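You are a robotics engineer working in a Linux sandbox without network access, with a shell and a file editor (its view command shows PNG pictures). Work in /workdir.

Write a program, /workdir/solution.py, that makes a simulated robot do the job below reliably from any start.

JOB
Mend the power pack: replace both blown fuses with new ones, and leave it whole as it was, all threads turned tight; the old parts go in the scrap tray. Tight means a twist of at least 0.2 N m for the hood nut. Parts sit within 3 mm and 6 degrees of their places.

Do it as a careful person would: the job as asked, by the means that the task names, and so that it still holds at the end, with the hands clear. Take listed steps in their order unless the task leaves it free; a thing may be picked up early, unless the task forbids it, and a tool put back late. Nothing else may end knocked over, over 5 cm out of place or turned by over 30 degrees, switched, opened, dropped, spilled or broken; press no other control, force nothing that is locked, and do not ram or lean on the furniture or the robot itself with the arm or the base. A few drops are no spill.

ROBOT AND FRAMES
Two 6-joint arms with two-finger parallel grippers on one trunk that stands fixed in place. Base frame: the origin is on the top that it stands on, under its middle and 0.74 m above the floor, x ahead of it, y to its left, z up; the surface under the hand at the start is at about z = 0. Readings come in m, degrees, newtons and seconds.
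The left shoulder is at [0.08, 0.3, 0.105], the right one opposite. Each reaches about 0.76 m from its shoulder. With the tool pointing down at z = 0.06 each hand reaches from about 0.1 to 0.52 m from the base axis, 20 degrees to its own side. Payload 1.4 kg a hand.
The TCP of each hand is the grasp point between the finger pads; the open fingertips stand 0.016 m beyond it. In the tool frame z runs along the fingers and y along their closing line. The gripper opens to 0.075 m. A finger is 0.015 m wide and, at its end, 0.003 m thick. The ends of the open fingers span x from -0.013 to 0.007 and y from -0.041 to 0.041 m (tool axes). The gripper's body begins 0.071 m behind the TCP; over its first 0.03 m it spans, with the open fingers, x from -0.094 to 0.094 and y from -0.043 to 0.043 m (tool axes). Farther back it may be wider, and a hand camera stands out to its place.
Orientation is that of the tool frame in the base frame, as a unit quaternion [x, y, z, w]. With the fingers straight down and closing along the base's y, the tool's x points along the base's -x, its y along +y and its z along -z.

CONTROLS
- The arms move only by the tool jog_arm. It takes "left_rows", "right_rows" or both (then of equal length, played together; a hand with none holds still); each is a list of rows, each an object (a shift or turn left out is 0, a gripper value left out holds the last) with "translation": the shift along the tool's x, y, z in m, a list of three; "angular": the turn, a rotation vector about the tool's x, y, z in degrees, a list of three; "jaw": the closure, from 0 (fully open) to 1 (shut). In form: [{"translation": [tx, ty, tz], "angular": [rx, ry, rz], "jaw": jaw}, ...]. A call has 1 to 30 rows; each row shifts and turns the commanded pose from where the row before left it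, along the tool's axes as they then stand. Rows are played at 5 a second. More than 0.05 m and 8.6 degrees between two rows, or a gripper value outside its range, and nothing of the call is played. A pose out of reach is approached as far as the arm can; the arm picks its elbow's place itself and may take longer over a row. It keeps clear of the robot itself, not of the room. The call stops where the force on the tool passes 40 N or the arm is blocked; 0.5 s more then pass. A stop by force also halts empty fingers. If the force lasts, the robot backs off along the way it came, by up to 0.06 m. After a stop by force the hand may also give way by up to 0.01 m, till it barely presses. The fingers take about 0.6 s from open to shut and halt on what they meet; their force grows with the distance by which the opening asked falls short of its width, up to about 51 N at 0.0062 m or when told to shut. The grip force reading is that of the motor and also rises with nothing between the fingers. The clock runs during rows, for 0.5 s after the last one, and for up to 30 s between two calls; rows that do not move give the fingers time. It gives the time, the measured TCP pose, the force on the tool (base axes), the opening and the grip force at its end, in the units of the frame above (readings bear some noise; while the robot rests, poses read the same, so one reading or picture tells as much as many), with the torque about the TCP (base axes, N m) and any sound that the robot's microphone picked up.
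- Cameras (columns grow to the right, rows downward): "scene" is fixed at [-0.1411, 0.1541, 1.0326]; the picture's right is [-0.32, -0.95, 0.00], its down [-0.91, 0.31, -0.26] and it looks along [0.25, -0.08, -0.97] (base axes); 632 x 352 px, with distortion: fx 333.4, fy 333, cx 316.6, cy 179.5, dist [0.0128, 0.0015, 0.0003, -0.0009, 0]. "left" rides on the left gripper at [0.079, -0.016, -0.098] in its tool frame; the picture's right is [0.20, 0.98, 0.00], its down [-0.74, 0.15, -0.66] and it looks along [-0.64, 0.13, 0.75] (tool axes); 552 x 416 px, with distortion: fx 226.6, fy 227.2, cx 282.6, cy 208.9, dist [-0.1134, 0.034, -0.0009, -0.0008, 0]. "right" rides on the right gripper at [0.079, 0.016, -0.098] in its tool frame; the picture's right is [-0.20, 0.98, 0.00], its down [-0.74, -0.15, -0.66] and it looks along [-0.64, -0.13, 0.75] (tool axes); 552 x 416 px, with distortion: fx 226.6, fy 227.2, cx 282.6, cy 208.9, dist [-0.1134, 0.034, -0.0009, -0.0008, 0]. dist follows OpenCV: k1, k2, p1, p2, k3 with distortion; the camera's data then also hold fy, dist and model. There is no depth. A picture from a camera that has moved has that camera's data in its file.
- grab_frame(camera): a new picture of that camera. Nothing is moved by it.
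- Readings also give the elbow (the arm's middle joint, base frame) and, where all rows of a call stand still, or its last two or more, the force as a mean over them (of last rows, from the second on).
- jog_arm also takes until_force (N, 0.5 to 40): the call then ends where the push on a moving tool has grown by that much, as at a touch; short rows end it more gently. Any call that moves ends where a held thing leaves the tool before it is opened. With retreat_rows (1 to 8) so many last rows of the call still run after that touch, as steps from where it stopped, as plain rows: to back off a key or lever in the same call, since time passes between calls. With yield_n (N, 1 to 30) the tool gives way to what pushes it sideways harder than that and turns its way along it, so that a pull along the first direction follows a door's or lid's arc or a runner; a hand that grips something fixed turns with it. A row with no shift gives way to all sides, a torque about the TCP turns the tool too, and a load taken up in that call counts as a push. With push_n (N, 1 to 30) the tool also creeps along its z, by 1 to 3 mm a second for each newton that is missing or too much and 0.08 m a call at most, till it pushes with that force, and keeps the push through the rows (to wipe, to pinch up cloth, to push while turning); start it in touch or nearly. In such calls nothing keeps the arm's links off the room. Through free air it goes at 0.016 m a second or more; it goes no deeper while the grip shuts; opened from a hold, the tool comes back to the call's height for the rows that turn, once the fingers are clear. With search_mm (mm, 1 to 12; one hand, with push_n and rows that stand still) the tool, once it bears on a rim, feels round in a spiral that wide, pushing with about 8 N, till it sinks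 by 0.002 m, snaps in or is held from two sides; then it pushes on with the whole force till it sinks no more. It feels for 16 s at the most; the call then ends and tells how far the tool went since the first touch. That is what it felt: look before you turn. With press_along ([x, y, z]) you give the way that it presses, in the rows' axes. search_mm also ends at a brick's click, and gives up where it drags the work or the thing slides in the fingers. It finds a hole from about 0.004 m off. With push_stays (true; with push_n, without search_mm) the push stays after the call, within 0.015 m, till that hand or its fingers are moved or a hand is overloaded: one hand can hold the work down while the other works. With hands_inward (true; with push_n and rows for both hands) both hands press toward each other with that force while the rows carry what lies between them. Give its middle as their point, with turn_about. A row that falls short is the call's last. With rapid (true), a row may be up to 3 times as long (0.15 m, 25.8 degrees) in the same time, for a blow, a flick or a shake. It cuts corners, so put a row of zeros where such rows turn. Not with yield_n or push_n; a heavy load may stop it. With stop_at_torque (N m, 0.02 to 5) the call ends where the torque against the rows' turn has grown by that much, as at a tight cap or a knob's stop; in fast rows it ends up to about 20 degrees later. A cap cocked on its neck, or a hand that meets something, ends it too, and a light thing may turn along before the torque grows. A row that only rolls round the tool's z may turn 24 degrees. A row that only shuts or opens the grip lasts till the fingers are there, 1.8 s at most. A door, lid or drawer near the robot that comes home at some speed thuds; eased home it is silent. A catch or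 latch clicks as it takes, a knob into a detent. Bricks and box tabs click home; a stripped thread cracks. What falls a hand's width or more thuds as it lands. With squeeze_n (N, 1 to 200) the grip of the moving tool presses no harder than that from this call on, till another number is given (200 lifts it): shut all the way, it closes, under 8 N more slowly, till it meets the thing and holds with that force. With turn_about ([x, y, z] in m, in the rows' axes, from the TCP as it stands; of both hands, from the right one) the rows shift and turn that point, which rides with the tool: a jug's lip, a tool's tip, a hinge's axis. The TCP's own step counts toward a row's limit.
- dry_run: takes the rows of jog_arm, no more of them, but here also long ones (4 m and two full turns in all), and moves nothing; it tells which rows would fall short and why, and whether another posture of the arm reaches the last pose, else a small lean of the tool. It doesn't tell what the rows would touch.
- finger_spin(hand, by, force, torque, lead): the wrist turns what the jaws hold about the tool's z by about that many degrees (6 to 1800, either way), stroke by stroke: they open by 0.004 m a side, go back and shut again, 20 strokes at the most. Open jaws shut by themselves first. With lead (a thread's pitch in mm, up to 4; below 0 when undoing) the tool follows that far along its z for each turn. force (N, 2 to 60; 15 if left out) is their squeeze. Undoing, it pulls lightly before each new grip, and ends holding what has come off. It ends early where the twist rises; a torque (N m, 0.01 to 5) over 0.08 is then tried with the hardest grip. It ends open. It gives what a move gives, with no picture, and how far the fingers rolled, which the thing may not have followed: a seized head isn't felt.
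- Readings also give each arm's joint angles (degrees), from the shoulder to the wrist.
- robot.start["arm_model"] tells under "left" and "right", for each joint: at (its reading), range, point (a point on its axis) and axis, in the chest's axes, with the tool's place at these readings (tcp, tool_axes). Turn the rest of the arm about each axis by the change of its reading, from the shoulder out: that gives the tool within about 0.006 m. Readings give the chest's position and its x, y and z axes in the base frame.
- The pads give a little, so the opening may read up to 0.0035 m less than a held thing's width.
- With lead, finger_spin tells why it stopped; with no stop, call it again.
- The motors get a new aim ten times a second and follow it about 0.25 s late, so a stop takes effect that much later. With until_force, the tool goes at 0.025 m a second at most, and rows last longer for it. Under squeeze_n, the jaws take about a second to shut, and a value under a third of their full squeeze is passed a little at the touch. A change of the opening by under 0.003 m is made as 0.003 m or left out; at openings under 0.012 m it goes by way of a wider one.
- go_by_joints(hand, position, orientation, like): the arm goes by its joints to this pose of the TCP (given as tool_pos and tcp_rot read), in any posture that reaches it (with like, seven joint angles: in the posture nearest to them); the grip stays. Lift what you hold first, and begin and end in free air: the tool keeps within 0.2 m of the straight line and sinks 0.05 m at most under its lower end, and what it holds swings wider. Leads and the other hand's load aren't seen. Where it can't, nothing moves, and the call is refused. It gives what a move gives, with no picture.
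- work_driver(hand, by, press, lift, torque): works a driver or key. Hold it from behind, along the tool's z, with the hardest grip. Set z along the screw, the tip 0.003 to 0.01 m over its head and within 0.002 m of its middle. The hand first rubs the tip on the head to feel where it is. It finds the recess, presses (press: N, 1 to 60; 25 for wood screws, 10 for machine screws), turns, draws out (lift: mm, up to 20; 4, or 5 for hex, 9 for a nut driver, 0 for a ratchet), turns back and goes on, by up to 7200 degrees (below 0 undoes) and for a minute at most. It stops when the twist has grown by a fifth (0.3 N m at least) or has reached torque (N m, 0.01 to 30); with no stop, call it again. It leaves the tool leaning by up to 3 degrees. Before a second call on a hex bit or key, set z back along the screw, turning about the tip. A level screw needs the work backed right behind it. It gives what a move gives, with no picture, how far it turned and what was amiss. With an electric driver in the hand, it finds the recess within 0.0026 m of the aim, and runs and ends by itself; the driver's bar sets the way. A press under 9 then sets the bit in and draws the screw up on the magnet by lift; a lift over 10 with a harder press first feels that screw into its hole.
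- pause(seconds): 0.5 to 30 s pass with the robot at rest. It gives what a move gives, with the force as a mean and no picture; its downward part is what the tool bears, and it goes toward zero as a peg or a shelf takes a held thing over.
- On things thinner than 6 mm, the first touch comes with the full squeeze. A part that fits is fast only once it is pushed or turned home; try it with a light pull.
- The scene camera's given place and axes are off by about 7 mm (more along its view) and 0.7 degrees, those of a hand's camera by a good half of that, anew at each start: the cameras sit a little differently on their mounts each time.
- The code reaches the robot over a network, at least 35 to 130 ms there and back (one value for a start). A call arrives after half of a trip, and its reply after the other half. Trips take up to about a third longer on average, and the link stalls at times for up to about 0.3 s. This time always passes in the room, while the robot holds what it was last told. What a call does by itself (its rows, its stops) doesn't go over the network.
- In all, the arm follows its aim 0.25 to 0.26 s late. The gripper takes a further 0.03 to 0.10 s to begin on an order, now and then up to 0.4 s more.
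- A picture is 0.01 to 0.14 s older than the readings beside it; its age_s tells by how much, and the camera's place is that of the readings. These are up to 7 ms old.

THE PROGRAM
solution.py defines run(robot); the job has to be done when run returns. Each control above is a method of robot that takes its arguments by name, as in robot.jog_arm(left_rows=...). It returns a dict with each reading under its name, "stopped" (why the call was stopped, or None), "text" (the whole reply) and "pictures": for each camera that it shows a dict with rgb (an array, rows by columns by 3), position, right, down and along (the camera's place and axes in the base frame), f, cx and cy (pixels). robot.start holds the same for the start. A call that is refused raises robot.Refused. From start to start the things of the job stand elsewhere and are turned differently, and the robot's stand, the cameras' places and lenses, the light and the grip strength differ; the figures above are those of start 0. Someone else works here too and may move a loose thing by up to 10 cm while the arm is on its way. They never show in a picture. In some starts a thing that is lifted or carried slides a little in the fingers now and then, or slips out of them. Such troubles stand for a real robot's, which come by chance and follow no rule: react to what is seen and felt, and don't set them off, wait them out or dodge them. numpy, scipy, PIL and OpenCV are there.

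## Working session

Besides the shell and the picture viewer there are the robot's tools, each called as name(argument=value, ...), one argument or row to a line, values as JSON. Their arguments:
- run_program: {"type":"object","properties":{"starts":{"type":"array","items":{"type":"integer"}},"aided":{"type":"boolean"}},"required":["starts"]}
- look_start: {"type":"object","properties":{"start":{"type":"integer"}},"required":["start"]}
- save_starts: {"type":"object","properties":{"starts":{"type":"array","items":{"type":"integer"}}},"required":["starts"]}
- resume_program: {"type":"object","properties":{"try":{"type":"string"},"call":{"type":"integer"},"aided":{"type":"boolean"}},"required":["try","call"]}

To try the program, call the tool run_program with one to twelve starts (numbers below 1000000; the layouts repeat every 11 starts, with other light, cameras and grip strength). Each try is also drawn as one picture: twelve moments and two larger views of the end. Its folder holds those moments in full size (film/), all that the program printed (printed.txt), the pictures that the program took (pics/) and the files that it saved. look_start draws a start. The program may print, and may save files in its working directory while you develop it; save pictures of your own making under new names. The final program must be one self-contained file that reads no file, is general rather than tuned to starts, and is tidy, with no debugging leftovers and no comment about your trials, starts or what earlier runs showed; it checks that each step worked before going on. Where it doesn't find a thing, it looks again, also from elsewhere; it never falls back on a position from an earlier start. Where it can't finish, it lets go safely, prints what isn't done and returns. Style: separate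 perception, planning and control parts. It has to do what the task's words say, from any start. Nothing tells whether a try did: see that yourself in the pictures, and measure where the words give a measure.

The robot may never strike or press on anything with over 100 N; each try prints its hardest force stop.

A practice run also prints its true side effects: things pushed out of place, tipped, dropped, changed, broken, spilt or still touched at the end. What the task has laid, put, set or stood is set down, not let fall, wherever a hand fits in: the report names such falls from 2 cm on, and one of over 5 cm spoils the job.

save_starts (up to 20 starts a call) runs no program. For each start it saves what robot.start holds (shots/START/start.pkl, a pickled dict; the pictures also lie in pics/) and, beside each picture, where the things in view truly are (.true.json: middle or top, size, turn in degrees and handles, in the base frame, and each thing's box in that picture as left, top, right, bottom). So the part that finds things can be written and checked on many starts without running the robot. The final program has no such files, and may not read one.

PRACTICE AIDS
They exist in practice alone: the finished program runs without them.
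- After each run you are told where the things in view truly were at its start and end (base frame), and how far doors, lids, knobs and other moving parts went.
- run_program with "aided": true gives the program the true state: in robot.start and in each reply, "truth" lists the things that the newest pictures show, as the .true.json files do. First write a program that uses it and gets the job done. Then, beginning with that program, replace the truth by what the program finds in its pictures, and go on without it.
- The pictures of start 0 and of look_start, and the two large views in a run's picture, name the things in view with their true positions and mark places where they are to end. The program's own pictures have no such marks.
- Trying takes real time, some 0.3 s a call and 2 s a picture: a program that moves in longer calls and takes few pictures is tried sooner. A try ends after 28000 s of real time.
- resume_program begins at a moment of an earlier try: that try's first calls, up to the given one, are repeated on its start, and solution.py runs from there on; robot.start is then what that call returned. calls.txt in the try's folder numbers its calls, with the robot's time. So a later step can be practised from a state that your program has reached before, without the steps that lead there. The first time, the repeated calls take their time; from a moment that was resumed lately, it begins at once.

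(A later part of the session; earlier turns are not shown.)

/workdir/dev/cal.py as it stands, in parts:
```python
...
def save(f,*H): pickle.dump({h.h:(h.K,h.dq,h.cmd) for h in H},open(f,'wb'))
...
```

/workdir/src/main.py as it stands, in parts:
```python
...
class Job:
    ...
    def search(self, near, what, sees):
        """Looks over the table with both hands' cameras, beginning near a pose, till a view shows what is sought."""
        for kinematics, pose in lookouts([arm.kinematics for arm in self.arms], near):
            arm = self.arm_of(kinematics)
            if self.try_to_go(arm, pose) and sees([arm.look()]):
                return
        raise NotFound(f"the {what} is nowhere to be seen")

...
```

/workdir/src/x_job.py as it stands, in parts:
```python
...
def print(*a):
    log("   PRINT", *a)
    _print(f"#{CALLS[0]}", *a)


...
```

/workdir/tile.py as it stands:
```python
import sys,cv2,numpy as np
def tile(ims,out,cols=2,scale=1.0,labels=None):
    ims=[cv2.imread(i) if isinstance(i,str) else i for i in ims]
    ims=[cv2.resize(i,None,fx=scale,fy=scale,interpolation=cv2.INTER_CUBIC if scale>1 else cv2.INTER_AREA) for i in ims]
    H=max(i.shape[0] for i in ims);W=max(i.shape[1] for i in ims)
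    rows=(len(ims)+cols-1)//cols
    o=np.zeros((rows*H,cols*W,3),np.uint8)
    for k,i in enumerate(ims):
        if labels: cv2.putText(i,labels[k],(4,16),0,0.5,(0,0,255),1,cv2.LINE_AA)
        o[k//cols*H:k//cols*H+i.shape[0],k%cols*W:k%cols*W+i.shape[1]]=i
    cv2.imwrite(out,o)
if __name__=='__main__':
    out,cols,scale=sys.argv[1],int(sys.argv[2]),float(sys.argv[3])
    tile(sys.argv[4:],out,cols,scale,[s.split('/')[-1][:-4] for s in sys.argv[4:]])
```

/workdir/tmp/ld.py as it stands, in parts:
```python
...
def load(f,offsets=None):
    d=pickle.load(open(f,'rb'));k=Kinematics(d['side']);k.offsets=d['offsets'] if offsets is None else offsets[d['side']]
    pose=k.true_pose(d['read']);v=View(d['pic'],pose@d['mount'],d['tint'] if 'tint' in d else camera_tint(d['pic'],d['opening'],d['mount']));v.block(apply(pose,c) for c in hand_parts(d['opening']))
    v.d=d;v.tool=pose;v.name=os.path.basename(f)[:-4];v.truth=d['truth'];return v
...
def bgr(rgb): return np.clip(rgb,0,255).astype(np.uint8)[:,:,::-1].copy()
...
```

run_program(
  starts=[96,97,98,99,111,112,113,114,115,116,117],
  aided=true,
)

```text
start 96: the program ran to its end; ended at 1420 s after 1025 calls; force stops 0; side effects: none; picture: runs/062_start96/film.png
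truly, at the start (base frame, m): power pack hood middle [0.135, -0.06, 0.082], turned -90.0 degrees; new fuse middle [0.249, -0.067, 0.005], turned 140.0 degrees; new fuse middle [-0.037, 0.131, 0.005], turned -71.0 degrees; hood nut middle [0.135, 0.012, 0.097], turned -90.0 degrees; hood nut middle [0.135, -0.132, 0.097], turned -90.0 degrees; scrap tray top [0.19, 0.155, 0.004], turned -90.0 degrees; scrap tray middle [0.19, 0.155, 0.011], turned -90.0 degrees; power pack leaflet middle [0.427, -0.035, 0.133], turned -89.0 degrees; power pack chassis middle [0.135, -0.06, 0.051], turned -90.0 degrees; nail brush middle [0.46, 0.62, 0.137], turned -10.0 degrees; safety goggles middle [0.3, 0.66, 0.157], turned -75.0 degrees; fuse rest middle [0.065, 0.145, 0.011], turned -90.0 degrees; cross screwdriver middle [0.62, 0.64, 0.135], turned -70.0 degrees
truly, at the end (base frame, m): power pack hood middle [0.135, -0.06, 0.082], turned -90.0 degrees; new fuse middle [0.249, -0.067, 0.005], turned 140.0 degrees; new fuse middle [0.148, 0.187, 0.009], turned -90.0 degrees; hood nut middle [0.41, 0.322, 0.007], turned 175.0 degrees; hood nut middle [0.135, -0.132, 0.097], turned -90.0 degrees; scrap tray top [0.19, 0.155, 0.004], turned -90.0 degrees; scrap tray middle [0.19, 0.155, 0.011], turned -90.0 degrees; fuse rest middle [0.065, 0.145, 0.011], turned -90.0 degrees; power pack chassis middle [0.135, -0.06, 0.051], turned -90.0 degrees; power pack leaflet middle [0.432, -0.037, 0.133], turned -90.0 degrees
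l park:U/t0 turn:E/t90 | park:E/t90 turn:U/t0 park:U/t0 True 119
l turn:E/t90 (no hand gets at the nut on edge) | park:E/t90 turn:U/t0 park:U/t0 True 121
l turn:O/t90 | park:E/t90 turn:U/t0 park:U/t0 True 114
#602 new fuse rel [-32, -42, 9] t117 tray [190, 155]
#697 Trying to free it: the new fuse isn't where it was seen.
#784 Trying to free it: the new fuse isn't where it was seen.
#1013 Trying to free it: the new fuse isn't where it was seen.
#1025 [] olution.py", line 2475, in play
    "/ %.1f" % turn_between(self.read, aims[-1])[2], "Fz", r[s + "_force"][2], "Tz", r[s + "_ft_torque"][2], "w%.1f g%.0f" % (self.opening * 1e3, r[s + "_grasp_force"]),
                                                           ~^^^^^^^^^^^^^^
KeyError: 'left_force'

start 97: the program ran to its end; ended at 862 s after 702 calls; force stops 0; side effects: none; picture: runs/062_start97/film.png
truly, at the start (base frame, m): power pack hood middle [0.135, -0.06, 0.082], turned -90.0 degrees; new fuse middle [-0.024, 0.161, 0.005], turned 96.0 degrees; new fuse middle [-0.045, 0.121, 0.005], turned -61.0 degrees; hood nut middle [0.135, 0.012, 0.097], turned -90.0 degrees; hood nut middle [0.135, -0.132, 0.097], turned -90.0 degrees; scrap tray top [0.19, 0.155, 0.004], turned -90.0 degrees; power pack leaflet middle [0.416, -0.146, 0.133], turned -85.0 degrees; scrap tray middle [0.19, 0.155, 0.011], turned -90.0 degrees; power pack chassis middle [0.135, -0.06, 0.051], turned -90.0 degrees; nail brush middle [0.46, 0.62, 0.137], turned -10.0 degrees; fuse rest middle [0.063, 0.155, 0.011], turned -86.0 degrees; cross screwdriver middle [0.62, 0.64, 0.135], turned -70.0 degrees
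truly, at the end (base frame, m): power pack hood middle [0.135, -0.06, 0.082], turned -90.0 degrees; new fuse middle [0.231, 0.197, 0.009], turned 91.0 degrees; new fuse middle [-0.045, 0.121, 0.005], turned -61.0 degrees; hood nut middle [0.231, 0.316, 0.007], turned -89.0 degrees; hood nut middle [0.135, -0.132, 0.097], turned -90.0 degrees; scrap tray top [0.19, 0.155, 0.004], turned -90.0 degrees; scrap tray middle [0.19, 0.155, 0.011], turned -90.0 degrees; power pack leaflet middle [0.416, -0.146, 0.133], turned -85.0 degrees; fuse rest middle [0.063, 0.155, 0.011], turned -86.0 degrees; power pack chassis middle [0.135, -0.06, 0.051], turned -90.0 degrees
l park:U/t0 turn:E/t90 | park:E/t90 turn:U/t0 park:U/t0 True 127
l turn:E/t90 turn:O/t180 | turn:E/t90 turn:U/t0 park:U/t0 True 120
l turn:E/t90 | park:E/t90 turn:U/t0 park:U/t0 True 125
#675 new fuse rel [-42, 41, 9] t3 tray [190, 155]
#678 Trying to free it: no hand gets at the new fuse.
#683 Trying to free it: no hand gets at the new fuse.
#688 Trying to free it: no hand gets at the new fuse.
#693 Trying to free it: no hand gets at the new fuse.
#698 Trying to free it: no hand gets at the new fuse.
#698  freed False

start 98: the program ran to its end; ended at 826 s after 565 calls; force stops 0; side effects: none; picture: runs/062_start98/film.png
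truly, at the start (base frame, m): power pack hood middle [0.135, -0.06, 0.082], turned -90.0 degrees; new fuse middle [0.09, 0.081, 0.005], turned 167.0 degrees; new fuse middle [-0.034, 0.08, 0.005], turned -161.0 degrees; hood nut middle [0.135, 0.012, 0.097], turned -90.0 degrees; hood nut middle [0.135, -0.132, 0.097], turned -90.0 degrees; scrap tray top [0.19, 0.155, 0.004], turned -90.0 degrees; power pack leaflet middle [0.375, -0.04, 0.133], turned -93.0 degrees; scrap tray middle [0.19, 0.155, 0.011], turned -90.0 degrees; nail brush middle [0.46, 0.62, 0.137], turned -10.0 degrees; power pack chassis middle [0.135, -0.06, 0.051], turned -90.0 degrees; cross screwdriver middle [0.62, 0.64, 0.135], turned -70.0 degrees; fuse rest middle [-0.006, 0.159, 0.011], turned -104.0 degrees
truly, at the end (base frame, m): power pack hood middle [0.135, -0.06, 0.082], turned -90.0 degrees; new fuse middle [0.303, 0.273, 0.005], turned -1.0 degrees; new fuse middle [-0.034, 0.08, 0.005], turned -161.0 degrees; hood nut middle [0.201, 0.278, 0.007], turned -38.0 degrees; hood nut middle [0.135, -0.132, 0.097], turned -90.0 degrees; scrap tray middle [0.191, 0.156, 0.011], turned -90.0 degrees; nail brush middle [0.46, 0.62, 0.137], turned -10.0 degrees; power pack chassis middle [0.135, -0.06, 0.051], turned -90.0 degrees; power pack leaflet middle [0.375, -0.04, 0.133], turned -93.0 degrees; fuse rest middle [-0.005, 0.159, 0.011], turned -104.0 degrees
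l park:U/t0 turn:E/t90 | park:E/t90 turn:U/t0 park:U/t0 True 93
l turn:E/t90 turn:O/t180 | turn:E/t90 turn:U/t0 park:U/t0 True 85
#452 Trying to right it: the nut on edge slipped out of the fingers.
l turn:E/t90 | park:U/t0 True 61
#517 new fuse rel [33, 12, 9] t107 tray [190, 155]
#560  freed True

start 99: the program ran to its end; ended at 218 s after 227 calls; force stops 0; side effects: none; picture: runs/062_start99/film.png
truly, at the start (base frame, m): power pack hood middle [0.135, -0.06, 0.082], turned -90.0 degrees; new fuse middle [0.0, 0.119, 0.005], turned -70.0 degrees; new fuse middle [0.125, -0.19, 0.005], turned 124.0 degrees; hood nut middle [0.135, 0.012, 0.097], turned -90.0 degrees; hood nut middle [0.135, -0.132, 0.097], turned -90.0 degrees; scrap tray top [0.19, 0.155, 0.004], turned -90.0 degrees; scrap tray middle [0.19, 0.155, 0.011], turned -90.0 degrees; power pack leaflet middle [0.43, -0.016, 0.133], turned -107.0 degrees; nail brush middle [0.46, 0.62, 0.137], turned -10.0 degrees; power pack chassis middle [0.135, -0.06, 0.051], turned -90.0 degrees; fuse rest middle [0.065, 0.145, 0.011], turned -90.0 degrees; safety goggles middle [0.3, 0.66, 0.157], turned -75.0 degrees; cross screwdriver middle [0.62, 0.64, 0.135], turned -70.0 degrees
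truly, at the end (base frame, m): power pack hood middle [0.135, -0.06, 0.082], turned -90.0 degrees; new fuse middle [0.0, 0.119, 0.005], turned -70.0 degrees; new fuse middle [0.125, -0.19, 0.005], turned 124.0 degrees; hood nut middle [0.135, 0.012, 0.097], turned -90.0 degrees; hood nut middle [0.135, -0.132, 0.097], turned -90.0 degrees; scrap tray top [0.19, 0.155, 0.004], turned -90.0 degrees; power pack chassis middle [0.135, -0.06, 0.051], turned -90.0 degrees; scrap tray middle [0.19, 0.155, 0.011], turned -90.0 degrees; fuse rest middle [0.065, 0.145, 0.011], turned -90.0 degrees; power pack leaflet middle [0.43, -0.016, 0.133], turned -107.0 degrees
#47 Trying to find the pack: the right camera doesn't make out the hood.
#92 Trying to find the pack: the right camera doesn't make out the hood.
#137 Trying to find the pack: the right camera doesn't make out the hood.
#182 Trying to find the pack: the right camera doesn't make out the hood.
#227 Trying to find the pack: the right camera doesn't make out the hood.
#227 FAILED find the pack

start 111: the program ran to its end; ended at 818 s after 601 calls; force stops 0; side effects: none; picture: runs/062_start111/film.png
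truly, at the start (base frame, m): power pack hood middle [0.135, -0.06, 0.082], turned -90.0 degrees; new fuse middle [0.013, 0.094, 0.015], turned 46.0 degrees; new fuse middle [0.114, 0.076, 0.005], turned -61.0 degrees; hood nut middle [0.135, 0.012, 0.097], turned -90.0 degrees; hood nut middle [0.135, -0.132, 0.097], turned -90.0 degrees; scrap tray top [0.19, 0.155, 0.004], turned -90.0 degrees; scrap tray middle [0.19, 0.155, 0.011], turned -90.0 degrees; nail brush middle [0.46, 0.62, 0.137], turned -10.0 degrees; power pack leaflet middle [0.4, -0.181, 0.133], turned -105.0 degrees; safety goggles middle [0.3, 0.66, 0.157], turned -75.0 degrees; cross screwdriver middle [0.62, 0.64, 0.135], turned -70.0 degrees; power pack chassis middle [0.135, -0.06, 0.051], turned -90.0 degrees; fuse rest middle [0.025, 0.108, 0.011], turned -120.0 degrees
truly, at the end (base frame, m): power pack hood middle [0.135, -0.06, 0.082], turned -90.0 degrees; new fuse middle [0.339, 0.212, 0.005], turned -31.0 degrees; new fuse middle [0.114, 0.076, 0.005], turned -61.0 degrees; hood nut middle [0.276, 0.033, 0.007], turned 45.0 degrees; hood nut middle [0.135, -0.132, 0.097], turned -90.0 degrees; scrap tray top [0.186, 0.159, 0.004], turned -90.0 degrees; power pack leaflet middle [0.4, -0.181, 0.133], turned -105.0 degrees; scrap tray middle [0.186, 0.159, 0.011], turned -90.0 degrees; safety goggles middle [0.3, 0.66, 0.157], turned -75.0 degrees; nail brush middle [0.46, 0.62, 0.137], turned -10.0 degrees; power pack chassis middle [0.135, -0.06, 0.051], turned -90.0 degrees; fuse rest middle [0.026, 0.106, 0.011], turned -120.0 degrees
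l park:U/t0 turn:E/t90 | park:E/t90 turn:U/t0 park:U/t0 True 98
l turn:E/t90 (no hand gets at the nut on edge) | park:E/t90 turn:U/t0 park:U/t0 True 110
l turn:E/t90 | turn:U/t0 park:U/t0 True 74
#553 new fuse rel [-42, -38, 9] t1 tray [190, 155]
#596  freed True

start 112: the program ran to its end; ended at 729 s after 550 calls; force stops 0; side effects: none; picture: runs/062_start112/film.png
truly, at the start (base frame, m): power pack hood middle [0.135, -0.06, 0.082], turned -90.0 degrees; new fuse middle [0.126, 0.053, 0.005], turned 0.0 degrees; new fuse middle [0.265, -0.063, 0.005], turned -125.0 degrees; hood nut middle [0.135, 0.012, 0.097], turned -90.0 degrees; hood nut middle [0.135, -0.132, 0.097], turned -90.0 degrees; scrap tray top [0.19, 0.155, 0.004], turned -90.0 degrees; power pack leaflet middle [0.451, -0.097, 0.133], turned -89.0 degrees; scrap tray middle [0.19, 0.155, 0.011], turned -90.0 degrees; power pack chassis middle [0.135, -0.06, 0.051], turned -90.0 degrees; nail brush middle [0.46, 0.62, 0.137], turned -10.0 degrees; safety goggles middle [0.3, 0.66, 0.157], turned -75.0 degrees; fuse rest middle [0.065, 0.145, 0.011], turned -90.0 degrees; cross screwdriver middle [0.62, 0.64, 0.135], turned -70.0 degrees
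truly, at the end (base frame, m): power pack hood middle [0.135, -0.06, 0.082], turned -90.0 degrees; new fuse middle [0.327, 0.211, 0.005], turned -91.0 degrees; new fuse middle [0.265, -0.063, 0.005], turned -125.0 degrees; hood nut middle [0.232, 0.314, 0.007], turned 64.0 degrees; hood nut middle [0.135, -0.132, 0.097], turned -90.0 degrees; scrap tray top [0.19, 0.155, 0.004], turned -90.0 degrees; scrap tray middle [0.19, 0.155, 0.011], turned -90.0 degrees; safety goggles middle [0.3, 0.66, 0.157], turned -75.0 degrees; fuse rest middle [0.065, 0.145, 0.011], turned -90.0 degrees; power pack leaflet middle [0.451, -0.097, 0.133], turned -89.0 degrees; nail brush middle [0.46, 0.62, 0.137], turned -10.0 degrees; power pack chassis middle [0.135, -0.06, 0.051], turned -90.0 degrees
l park:U/t0 turn:E/t90 | park:E/t90 turn:U/t0 park:U/t0 True 120
l turn:E/t90 (no hand gets at the nut on edge) | turn:U/t0 park:U/t0 True 83
l turn:E/t90 | park:E/t90 turn:U/t0 park:U/t0 True 100
#534 no trap no way

start 113: the program ran to its end; ended at 1204 s after 839 calls; force stops 0; side effects: none; picture: runs/062_start113/film.png
truly, at the start (base frame, m): power pack hood middle [0.135, -0.06, 0.082], turned -90.0 degrees; new fuse middle [0.245, -0.027, 0.005], turned -121.0 degrees; new fuse middle [-0.022, 0.178, 0.005], turned -136.0 degrees; hood nut middle [0.135, 0.012, 0.097], turned -90.0 degrees; hood nut middle [0.135, -0.132, 0.097], turned -90.0 degrees; scrap tray top [0.19, 0.155, 0.004], turned -90.0 degrees; power pack leaflet middle [0.449, -0.09, 0.133], turned -85.0 degrees; scrap tray middle [0.19, 0.155, 0.011], turned -90.0 degrees; power pack chassis middle [0.135, -0.06, 0.051], turned -90.0 degrees; nail brush middle [0.46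, 0.62, 0.137], turned -10.0 degrees; safety goggles middle [0.3, 0.66, 0.157], turned -75.0 degrees; fuse rest middle [0.065, 0.145, 0.011], turned -90.0 degrees; cross screwdriver middle [0.62, 0.64, 0.135], turned -70.0 degrees
truly, at the end (base frame, m): power pack hood middle [0.135, -0.06, 0.082], turned -90.0 degrees; new fuse middle [0.245, -0.027, 0.005], turned -121.0 degrees; new fuse middle [0.224, 0.111, 0.017], turned -100.0 degrees; hood nut middle [0.248, 0.359, 0.007], turned -160.0 degrees; hood nut middle [0.135, -0.132, 0.097], turned -90.0 degrees; scrap tray top [0.19, 0.155, 0.004], turned -90.0 degrees; scrap tray middle [0.19, 0.155, 0.011], turned -90.0 degrees; safety goggles middle [0.3, 0.66, 0.157], turned -75.0 degrees; fuse rest middle [0.065, 0.145, 0.011], turned -90.0 degrees; power pack leaflet middle [0.449, -0.09, 0.133], turned -85.0 degrees; power pack chassis middle [0.135, -0.06, 0.051], turned -90.0 degrees
l park:U/t0 turn:E/t90 | park:E/t90 turn:U/t0 park:U/t0 True 109
#320 Trying to right it: the nut on edge slipped out of the fingers.
l turn:E/t90 (no hand gets at the nut on edge) | park:O/t180 turn:E/t90 turn:U/t0 park:U/t0 True 161
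#517 Trying to right it: the nut on edge slipped out of the fingers.
l turn:E/t90 | park:E/t90 turn:U/t0 park:U/t0 True 127
#654 new fuse rel [44, 34, 17] t46 tray [190, 155]
#688 Trying to free it: the new fuse isn't where it was seen.
#729 Trying to free it: the new fuse isn't where it was seen.
#773 Trying to free it: the new fuse isn't where it was seen.
#807 Trying to free it: the new fuse isn't where it was seen.
#834 Trying to free it: the new fuse isn't where it was seen.
#834  freed False

start 114: the program ran to its end; ended at 969 s after 663 calls; force stops 0; side effects: none; picture: runs/062_start114/film.png
truly, at the start (base frame, m): power pack hood middle [0.135, -0.06, 0.082], turned -90.0 degrees; new fuse middle [0.218, 0.065, 0.005], turned -172.0 degrees; new fuse middle [0.039, -0.117, 0.005], turned -156.0 degrees; hood nut middle [0.135, 0.012, 0.097], turned -90.0 degrees; hood nut middle [0.135, -0.132, 0.097], turned -90.0 degrees; scrap tray top [0.19, 0.155, 0.004], turned -90.0 degrees; scrap tray middle [0.19, 0.155, 0.011], turned -90.0 degrees; nail brush middle [0.46, 0.62, 0.137], turned -10.0 degrees; power pack leaflet middle [0.411, -0.056, 0.133], turned -98.0 degrees; fuse rest middle [0.065, 0.145, 0.011], turned -90.0 degrees; safety goggles middle [0.3, 0.66, 0.157], turned -75.0 degrees; cross screwdriver middle [0.62, 0.64, 0.135], turned -70.0 degrees; power pack chassis middle [0.135, -0.06, 0.051], turned -90.0 degrees
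truly, at the end (base frame, m): power pack hood middle [0.135, -0.06, 0.082], turned -90.0 degrees; new fuse middle [0.338, 0.243, 0.005], turned -178.0 degrees; new fuse middle [0.039, -0.117, 0.005], turned -156.0 degrees; hood nut middle [0.135, 0.012, 0.097], turned -90.0 degrees; hood nut middle [0.207, -0.271, 0.007], turned -56.0 degrees; scrap tray top [0.187, 0.155, 0.004], turned -91.0 degrees; scrap tray middle [0.187, 0.155, 0.011], turned -91.0 degrees; safety goggles middle [0.3, 0.66, 0.157], turned -75.0 degrees; fuse rest middle [0.065, 0.145, 0.011], turned -90.0 degrees; power pack leaflet middle [0.411, -0.056, 0.133], turned -98.0 degrees; power pack chassis middle [0.135, -0.06, 0.051], turned -90.0 degrees; nail brush middle [0.46, 0.62, 0.137], turned -10.0 degrees
r park:U/t0 (the nut slipped out of the fingers) | park:U/t0 True 31
r turn:E/t90 (no hand gets at the nut on edge) | park:E/t90 turn:U/t0 park:U/t0 True 107
#471 Trying to right it: something is in the way of the nut on edge.
r turn:E/t90 | park:E/t90 park:E/t90 park:E/t90 turn:U/t0 park:U/t0 True 198
#590 new fuse rel [36, 41, 9] t1 tray [190, 155]
#658  freed True

start 115: the program ran to its end; ended at 813 s after 571 calls; force stops 0; side effects: none; picture: runs/062_start115/film.png
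truly, at the start (base frame, m): power pack hood middle [0.135, -0.06, 0.082], turned -90.0 degrees; new fuse middle [0.105, 0.092, 0.005], turned 162.0 degrees; new fuse middle [-0.012, 0.201, 0.005], turned 103.0 degrees; hood nut middle [0.135, 0.012, 0.097], turned -90.0 degrees; hood nut middle [0.135, -0.132, 0.097], turned -90.0 degrees; scrap tray top [0.19, 0.155, 0.004], turned -90.0 degrees; power pack leaflet middle [0.433, -0.06, 0.133], turned -75.0 degrees; scrap tray middle [0.19, 0.155, 0.011], turned -90.0 degrees; power pack chassis middle [0.135, -0.06, 0.051], turned -90.0 degrees; nail brush middle [0.46, 0.62, 0.137], turned -10.0 degrees; fuse rest middle [0.065, 0.145, 0.011], turned -90.0 degrees; cross screwdriver middle [0.62, 0.64, 0.135], turned -70.0 degrees
truly, at the end (base frame, m): power pack hood middle [0.135, -0.06, 0.082], turned -90.0 degrees; new fuse middle [0.105, 0.092, 0.005], turned 162.0 degrees; new fuse middle [0.351, 0.245, 0.005], turned 177.0 degrees; hood nut middle [0.135, 0.012, 0.097], turned -90.0 degrees; hood nut middle [0.175, -0.404, 0.007], turned 23.0 degrees; scrap tray top [0.187, 0.154, 0.004], turned -91.0 degrees; scrap tray middle [0.187, 0.154, 0.011], turned -91.0 degrees; fuse rest middle [0.065, 0.145, 0.011], turned -90.0 degrees; power pack chassis middle [0.135, -0.06, 0.051], turned -90.0 degrees; power pack leaflet middle [0.433, -0.06, 0.133], turned -75.0 degrees
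r park:U/t0 turn:E/t90 | turn:U/t0 park:U/t0 True 65
r turn:E/t90 turn:O/t180 | turn:E/t90 turn:U/t0 park:U/t0 True 96
r turn:E/t90 | park:E/t90 turn:U/t0 park:U/t0 True 79
#528 new fuse rel [41, -27, 9] t163 tray [190, 155]
#566  freed True

start 116: the program ran to its end; ended at 776 s after 569 calls; force stops 0; side effects: none; picture: runs/062_start116/film.png
truly, at the start (base frame, m): power pack hood middle [0.135, -0.06, 0.082], turned -90.0 degrees; new fuse middle [0.0, 0.2, 0.005], turned 114.0 degrees; new fuse middle [0.1, 0.066, 0.005], turned 141.0 degrees; hood nut middle [0.135, 0.012, 0.097], turned -90.0 degrees; scrap tray top [0.19, 0.155, 0.004], turned -90.0 degrees; scrap tray middle [0.19, 0.155, 0.011], turned -90.0 degrees; power pack leaflet middle [0.454, -0.019, 0.133], turned -76.0 degrees; nail brush middle [0.46, 0.62, 0.137], turned -10.0 degrees; power pack chassis middle [0.135, -0.06, 0.051], turned -90.0 degrees; fuse rest middle [0.065, 0.145, 0.011], turned -90.0 degrees; safety goggles middle [0.3, 0.66, 0.157], turned -75.0 degrees; cross screwdriver middle [0.62, 0.64, 0.135], turned -70.0 degrees
truly, at the end (base frame, m): power pack hood middle [0.135, -0.06, 0.082], turned -90.0 degrees; new fuse middle [0.299, 0.284, 0.005], turned -88.0 degrees; new fuse middle [0.1, 0.066, 0.005], turned 141.0 degrees; hood nut middle [0.135, 0.012, 0.097], turned -90.0 degrees; hood nut middle [0.328, -0.253, 0.007], turned 76.0 degrees; scrap tray top [0.19, 0.155, 0.004], turned -90.0 degrees; scrap tray middle [0.19, 0.155, 0.011], turned -90.0 degrees; safety goggles middle [0.3, 0.66, 0.157], turned -75.0 degrees; fuse rest middle [0.065, 0.145, 0.011], turned -90.0 degrees; power pack chassis middle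 [0.135, -0.06, 0.051], turned -90.0 degrees; nail brush middle [0.46, 0.62, 0.137], turned -10.0 degrees; power pack leaflet middle [0.465, -0.022, 0.133], turned -78.0 degrees
r park:U/t0 turn:E/t90 | park:E/t90 park:E/t90 turn:U/t0 park:U/t0 True 140
r turn:O/t90 | turn:U/t0 park:U/t0 True 76
r turn:E/t90 | turn:U/t0 park:U/t0 True 80
#554 no trap the left hand was stopped on its way

start 117: the program ran to its end; ended at 798 s after 525 calls; force stops 0; side effects: none; picture: runs/062_start117/film.png
truly, at the start (base frame, m): power pack hood middle [0.135, -0.06, 0.082], turned -90.0 degrees; new fuse middle [0.255, -0.035, 0.005], turned 23.0 degrees; new fuse middle [0.092, 0.106, 0.005], turned 86.0 degrees; hood nut middle [0.135, 0.012, 0.097], turned -90.0 degrees; hood nut middle [0.135, -0.132, 0.097], turned -90.0 degrees; scrap tray top [0.19, 0.155, 0.004], turned -90.0 degrees; power pack leaflet middle [0.428, -0.133, 0.133], turned -81.0 degrees; scrap tray middle [0.19, 0.155, 0.011], turned -90.0 degrees; power pack chassis middle [0.135, -0.06, 0.051], turned -90.0 degrees; nail brush middle [0.46, 0.62, 0.137], turned -10.0 degrees; safety goggles middle [0.3, 0.66, 0.157], turned -75.0 degrees; fuse rest middle [0.056, 0.157, 0.011], turned -88.0 degrees; cross screwdriver middle [0.62, 0.64, 0.135], turned -70.0 degrees
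truly, at the end (base frame, m): power pack hood middle [0.135, -0.06, 0.082], turned -90.0 degrees; new fuse middle [0.255, -0.035, 0.005], turned 23.0 degrees; new fuse middle [0.329, 0.217, 0.005], turned 125.0 degrees; hood nut middle [0.135, 0.012, 0.097], turned -90.0 degrees; hood nut middle [0.189, -0.22, 0.007], turned -132.0 degrees; scrap tray top [0.187, 0.152, 0.004], turned -91.0 degrees; scrap tray middle [0.187, 0.152, 0.011], turned -91.0 degrees; power pack leaflet middle [0.428, -0.133, 0.133], turned -81.0 degrees; safety goggles middle [0.3, 0.66, 0.157], turned -75.0 degrees; fuse rest middle [0.056, 0.159, 0.011], turned -86.0 degrees; nail brush middle [0.46, 0.62, 0.137], turned -10.0 degrees; power pack chassis middle [0.135, -0.06, 0.051], turned -90.0 degrees
r park:U/t0 turn:E/t90 | turn:U/t0 park:U/t0 True 61
r turn:E/t90 (no hand gets at the nut on edge) | park:E/t90 turn:U/t0 park:U/t0 True 97
r turn:E/t90 | turn:U/t0 park:U/t0 True 60
#472 new fuse rel [45, -37, 18] t30 tray [190, 155]
#520  freed True
```

```bash
cd /workdir/runs/062_start99; head -70 log.txt | cut -c1-150 | tail -42; tail -5 ../062_start96/log.txt | cut -c1-200; tail -3 ../062_start96/calls.txt; cd /workdir/tmp; cat > t158.py <<'E'
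from ld import *
ims=[]
for f in sorted(glob.glob('/workdir/runs/062_start99/0[0-4]*_find_pack.pkl')):
    v=load(f);im=bgr(v.rgb);cv2.putText(im,v.name[:5],(3,20),0,0.7,(0,255,255),2);ims.append(cv2.resize(im,None,fx=0.8,fy=0.8))
tile(ims,'a.png',4,1)
E
python3 t158.py
```

```text
   look 038_r_find_pack
   find_hood -> (130.6 -62.7 6.7 | yaw 89.9 tilt 1.8) 0.67s
#40 r go<try_to_go<find_pack 4 (129.8 -99.2 159.3 y136 t0.3) lag 0.7 0.5 0.7 / -0.2 Fz 0.7 Tz 0.01 w75.0 g0  
   look 041_r_find_pack
   find_hood -> None 0.88s
#43 r go<try_to_go<find_pack 9 (130.4 -135.0 160.4 y67 t4.1) lag 0.1 0.3 -0.4 / -0.2 Fz 0.1 Tz 0.04 w75.0 g0  
   look 044_r_find_pack
   find_hood -> None 0.88s
#46 r go<try_to_go<find_pack 8 (129.1 -99.9 159.7 y6 t0.3) lag 1.4 1.2 0.3 / -0.3 Fz 1.4 Tz 0.05 w75.0 g0  
   look 047_r_find_pack
   find_hood -> None 0.83s
   PRINT Trying to find the pack: the right camera doesn't make out the hood.
#48 l stop_pressing<get_clear<attempt 1 (253.4 350.2 159.9 y15 t0.0) lag -0.8 -0.2 -0.7 / -0.1 Fz 1.7 Tz 0.01 w75.0 g0  
#49 r stop_pressing<get_clear<attempt 1 (129.0 -100.1 159.8 y6 t0.2) lag 0.1 0.2 -0.1 / 0.1 Fz 0.7 Tz -0.04 w75.0 g0  
#51 r go<withdraw<try_to_go 11 (253.6 -349.5 161.0 y-15 t0.3) lag -0.4 -2.3 -1.0 / -0.1 Fz -0.6 Tz -0.01 w75.0 g0  
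#53 l go<try_to_go<find_pack 1 (256.7 331.4 159.7 y21 t0.4) lag 0.8 -0.1 0.3 / 0.0 Fz -0.3 Tz -0.04 w75.0 g0  
   look 054_l_find_pack
#56 l go<try_to_go<find_pack 6 (229.1 176.4 158.4 y-24 t0.3) lag 0.8 0.2 1.6 / 0.0 Fz -1.7 Tz -0.09 w75.0 g0  
   look 057_l_find_pack
#59 l go<try_to_go<find_pack 10 (-1.9 128.6 156.9 y-34 t3.9) lag -2.6 3.4 3.1 / -0.0 Fz 1.1 Tz -0.04 w75.0 g0  
   look 060_l_find_pack
#62 l go<try_to_go<find_pack 6 (109.6 97.4 160.0 y-64 t0.3) lag 1.2 -1.2 0.0 / -0.1 Fz 1.5 Tz 0.06 w75.0 g0  
   look 063_l_find_pack
#65 l go<try_to_go<find_pack 12 (109.9 97.7 160.8 y-154 t4.0) lag 0.9 -1.5 -0.8 / -0.4 Fz -0.7 Tz 0.04 w75.0 g0  
   look 066_l_find_pack
#68 l go<withdraw<try_to_go 22 (253.3 351.7 160.2 y14 t0.3) lag -0.1 0.1 -0.2 / 0.5 Fz 0.2 Tz -0.07 w75.0 g0  
#70 r go<try_to_go<find_pack 1 (257.9 -329.7 160.8 y-21 t0.3) lag -0.4 -1.6 -0.8 / -0.0 Fz 0.9 Tz 0.03 w75.0 g0  
   look 071_r_find_pack
#73 r go<try_to_go<find_pack 6 (228.1 -177.1 159.5 y24 t0.2) lag 1.8 0.5 0.5 / -0.1 Fz 1.1 Tz -0.03 w75.0 g0  
   look 074_r_find_pack
#76 r go<try_to_go<find_pack 10 (-3.1 -134.1 160.3 y34 t3.9) lag -1.4 2.1 -0.3 / 0.0 Fz 0.4 Tz 0.01 w75.0 g0  
   look 077_r_find_pack
#79 r go<try_to_go<find_pack 6 (108.6 -96.9 159.6 y64 t0.3) lag 2.2 0.7 0.4 / -0.2 Fz -1.2 Tz -0.09 w75.0 g0  
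   look 080_r_find_pack
#82 r go<try_to_go<find_pack 12 (110.5 -96.0 159.7 y154 t4.0) lag 0.3 -0.2 0.3 / 0.1 Fz 1.6 Tz -0.01 w75.0 g0  
   look 083_r_find_pack
   find_hood -> (130.2 -62.7 6.8 | yaw -90.0 tilt 2.0) 0.74s
#85 r go<try_to_go<find_pack 3 (129.8 -99.4 160.3 y136 t0.3) lag 0.4 0.7 -0.3 / -0.4 Fz -1.4 Tz 0.01 w75.0 g0  
   look 086_r_find_pack
   find_hood -> None 1.02s
#88 r go<try_to_go<find_pack 10 (129.5 -134.7 160.5 y67 t3.9) lag 0.6 -0.0 -0.5 / -0.2 Fz -1.9 Tz 0.0 w75.0 g0  
   look 089_r_find_pack
   PRINT [] olution.py", line 2475, in play
    "/ %.1f" % turn_between(self.read, aims[-1])[2], "Fz", r[s + "_force"][2], "Tz", r[s + "_ft_torque"][2], "w%.1f g%.0f" % (self.opening * 1e3, r[s + "_grasp_force"]),
                                                           ~^^^^^^^^^^^^^^
KeyError: 'left_force'

1023 1418.2 s dry_run
1024 1418.4 s dry_run
1025 1420.2 s jog_arm
```

View /workdir/tmp/a.png

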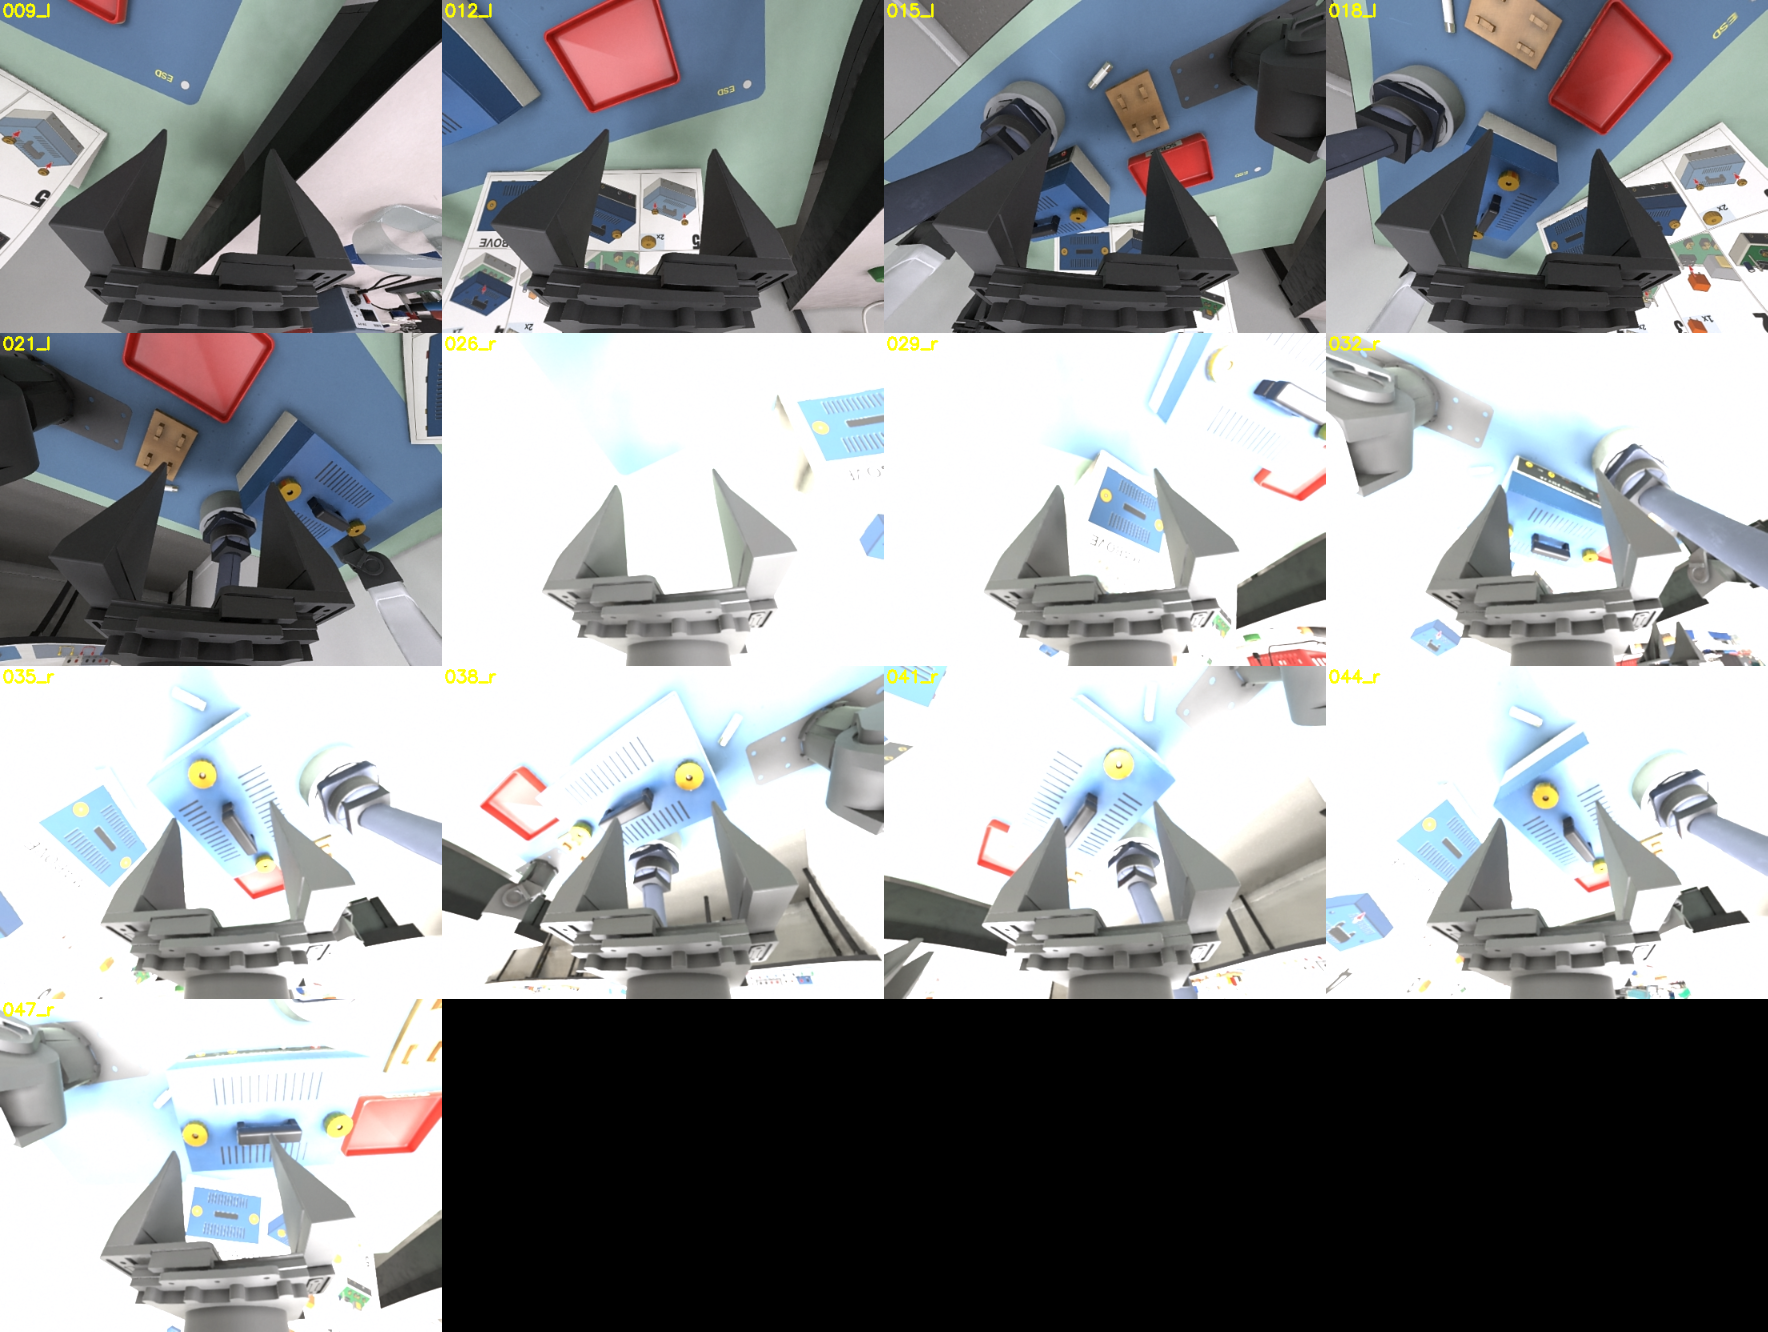

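```bash
cd /workdir; python3 - <<'E'
from PIL import Image
import glob,re,numpy as np
seen={}
for f in glob.glob('runs/*/pics/000_*.png')+glob.glob('shots/*/pics/*_*.png'):
    m=re.search(r'start(\d+)/|shots/(\d+)/',f);s=int(m.group(1) or m.group(2));side=f.split('_')[-1][:-4]
    if side in('left','right') and (s,side) not in seen:
        a=np.array(Image.open(f).convert('RGB')).astype(float)
        seen[s,side]=(a.mean(),(a.min(2)>250).mean(),np.median(a[350:380,220:330]),f)
print(len(seen),len({s for s,_ in seen}))
for k in sorted(seen,key=lambda k:-seen[k][2])[:12]: print(k,k[0]%11,np.round(seen[k][:3],2))
print('dark');
for k in sorted(seen,key=lambda k:seen[k][2])[:4]: print(k,k[0]%11,np.round(seen[k][:3],2))
print(np.percentile([v[2] for v in seen.values()],[5,25,50,75,95]))
ks=sorted(seen,key=lambda k:-seen[k][2])[:4]+[(99,'right'),(99,'left'),(88,'right'),(143,'right')]
o=Image.new('RGB',(4*440,2*332))
for i,k in enumerate(ks):o.paste(Image.open(seen[k][3]).resize((440,332)),(440*(i%4),332*(i//4)))
o.save('tmp/a.png')
E
```

```text
304 152
(99, 'right') 0 [234.23   0.74 135.  ]
(153, 'left') 10 [132.95   0.    78.  ]
(52, 'left') 8 [1.4176e+02 2.0000e-02 7.6000e+01]
(17, 'left') 6 [131.5   0.   73. ]
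(26, 'left') 4 [1.3761e+02 1.0000e-02 7.3000e+01]
(143, 'right') 0 [1.5817e+02 1.0000e-02 7.2000e+01]
(87, 'left') 10 [130.01   0.    71.  ]
(44, 'left') 0 [1.4538e+02 5.0000e-02 7.1000e+01]
(20, 'left') 9 [145.81   0.    70.  ]
(102, 'left') 3 [128.61   0.    69.  ]
(105, 'left') 6 [1.372e+02 2.000e-02 6.800e+01]
(11, 'right') 0 [1.5155e+02 2.0000e-02 6.8000e+01]
dark
(46, 'right') 2 [107.04   0.    26.  ]
(12, 'left') 1 [92.42  0.   29.  ]
(48, 'right') 4 [105.98   0.    31.  ]
(12, 'right') 1 [120.67   0.    32.  ]
[36. 44. 50. 56. 67.]
```

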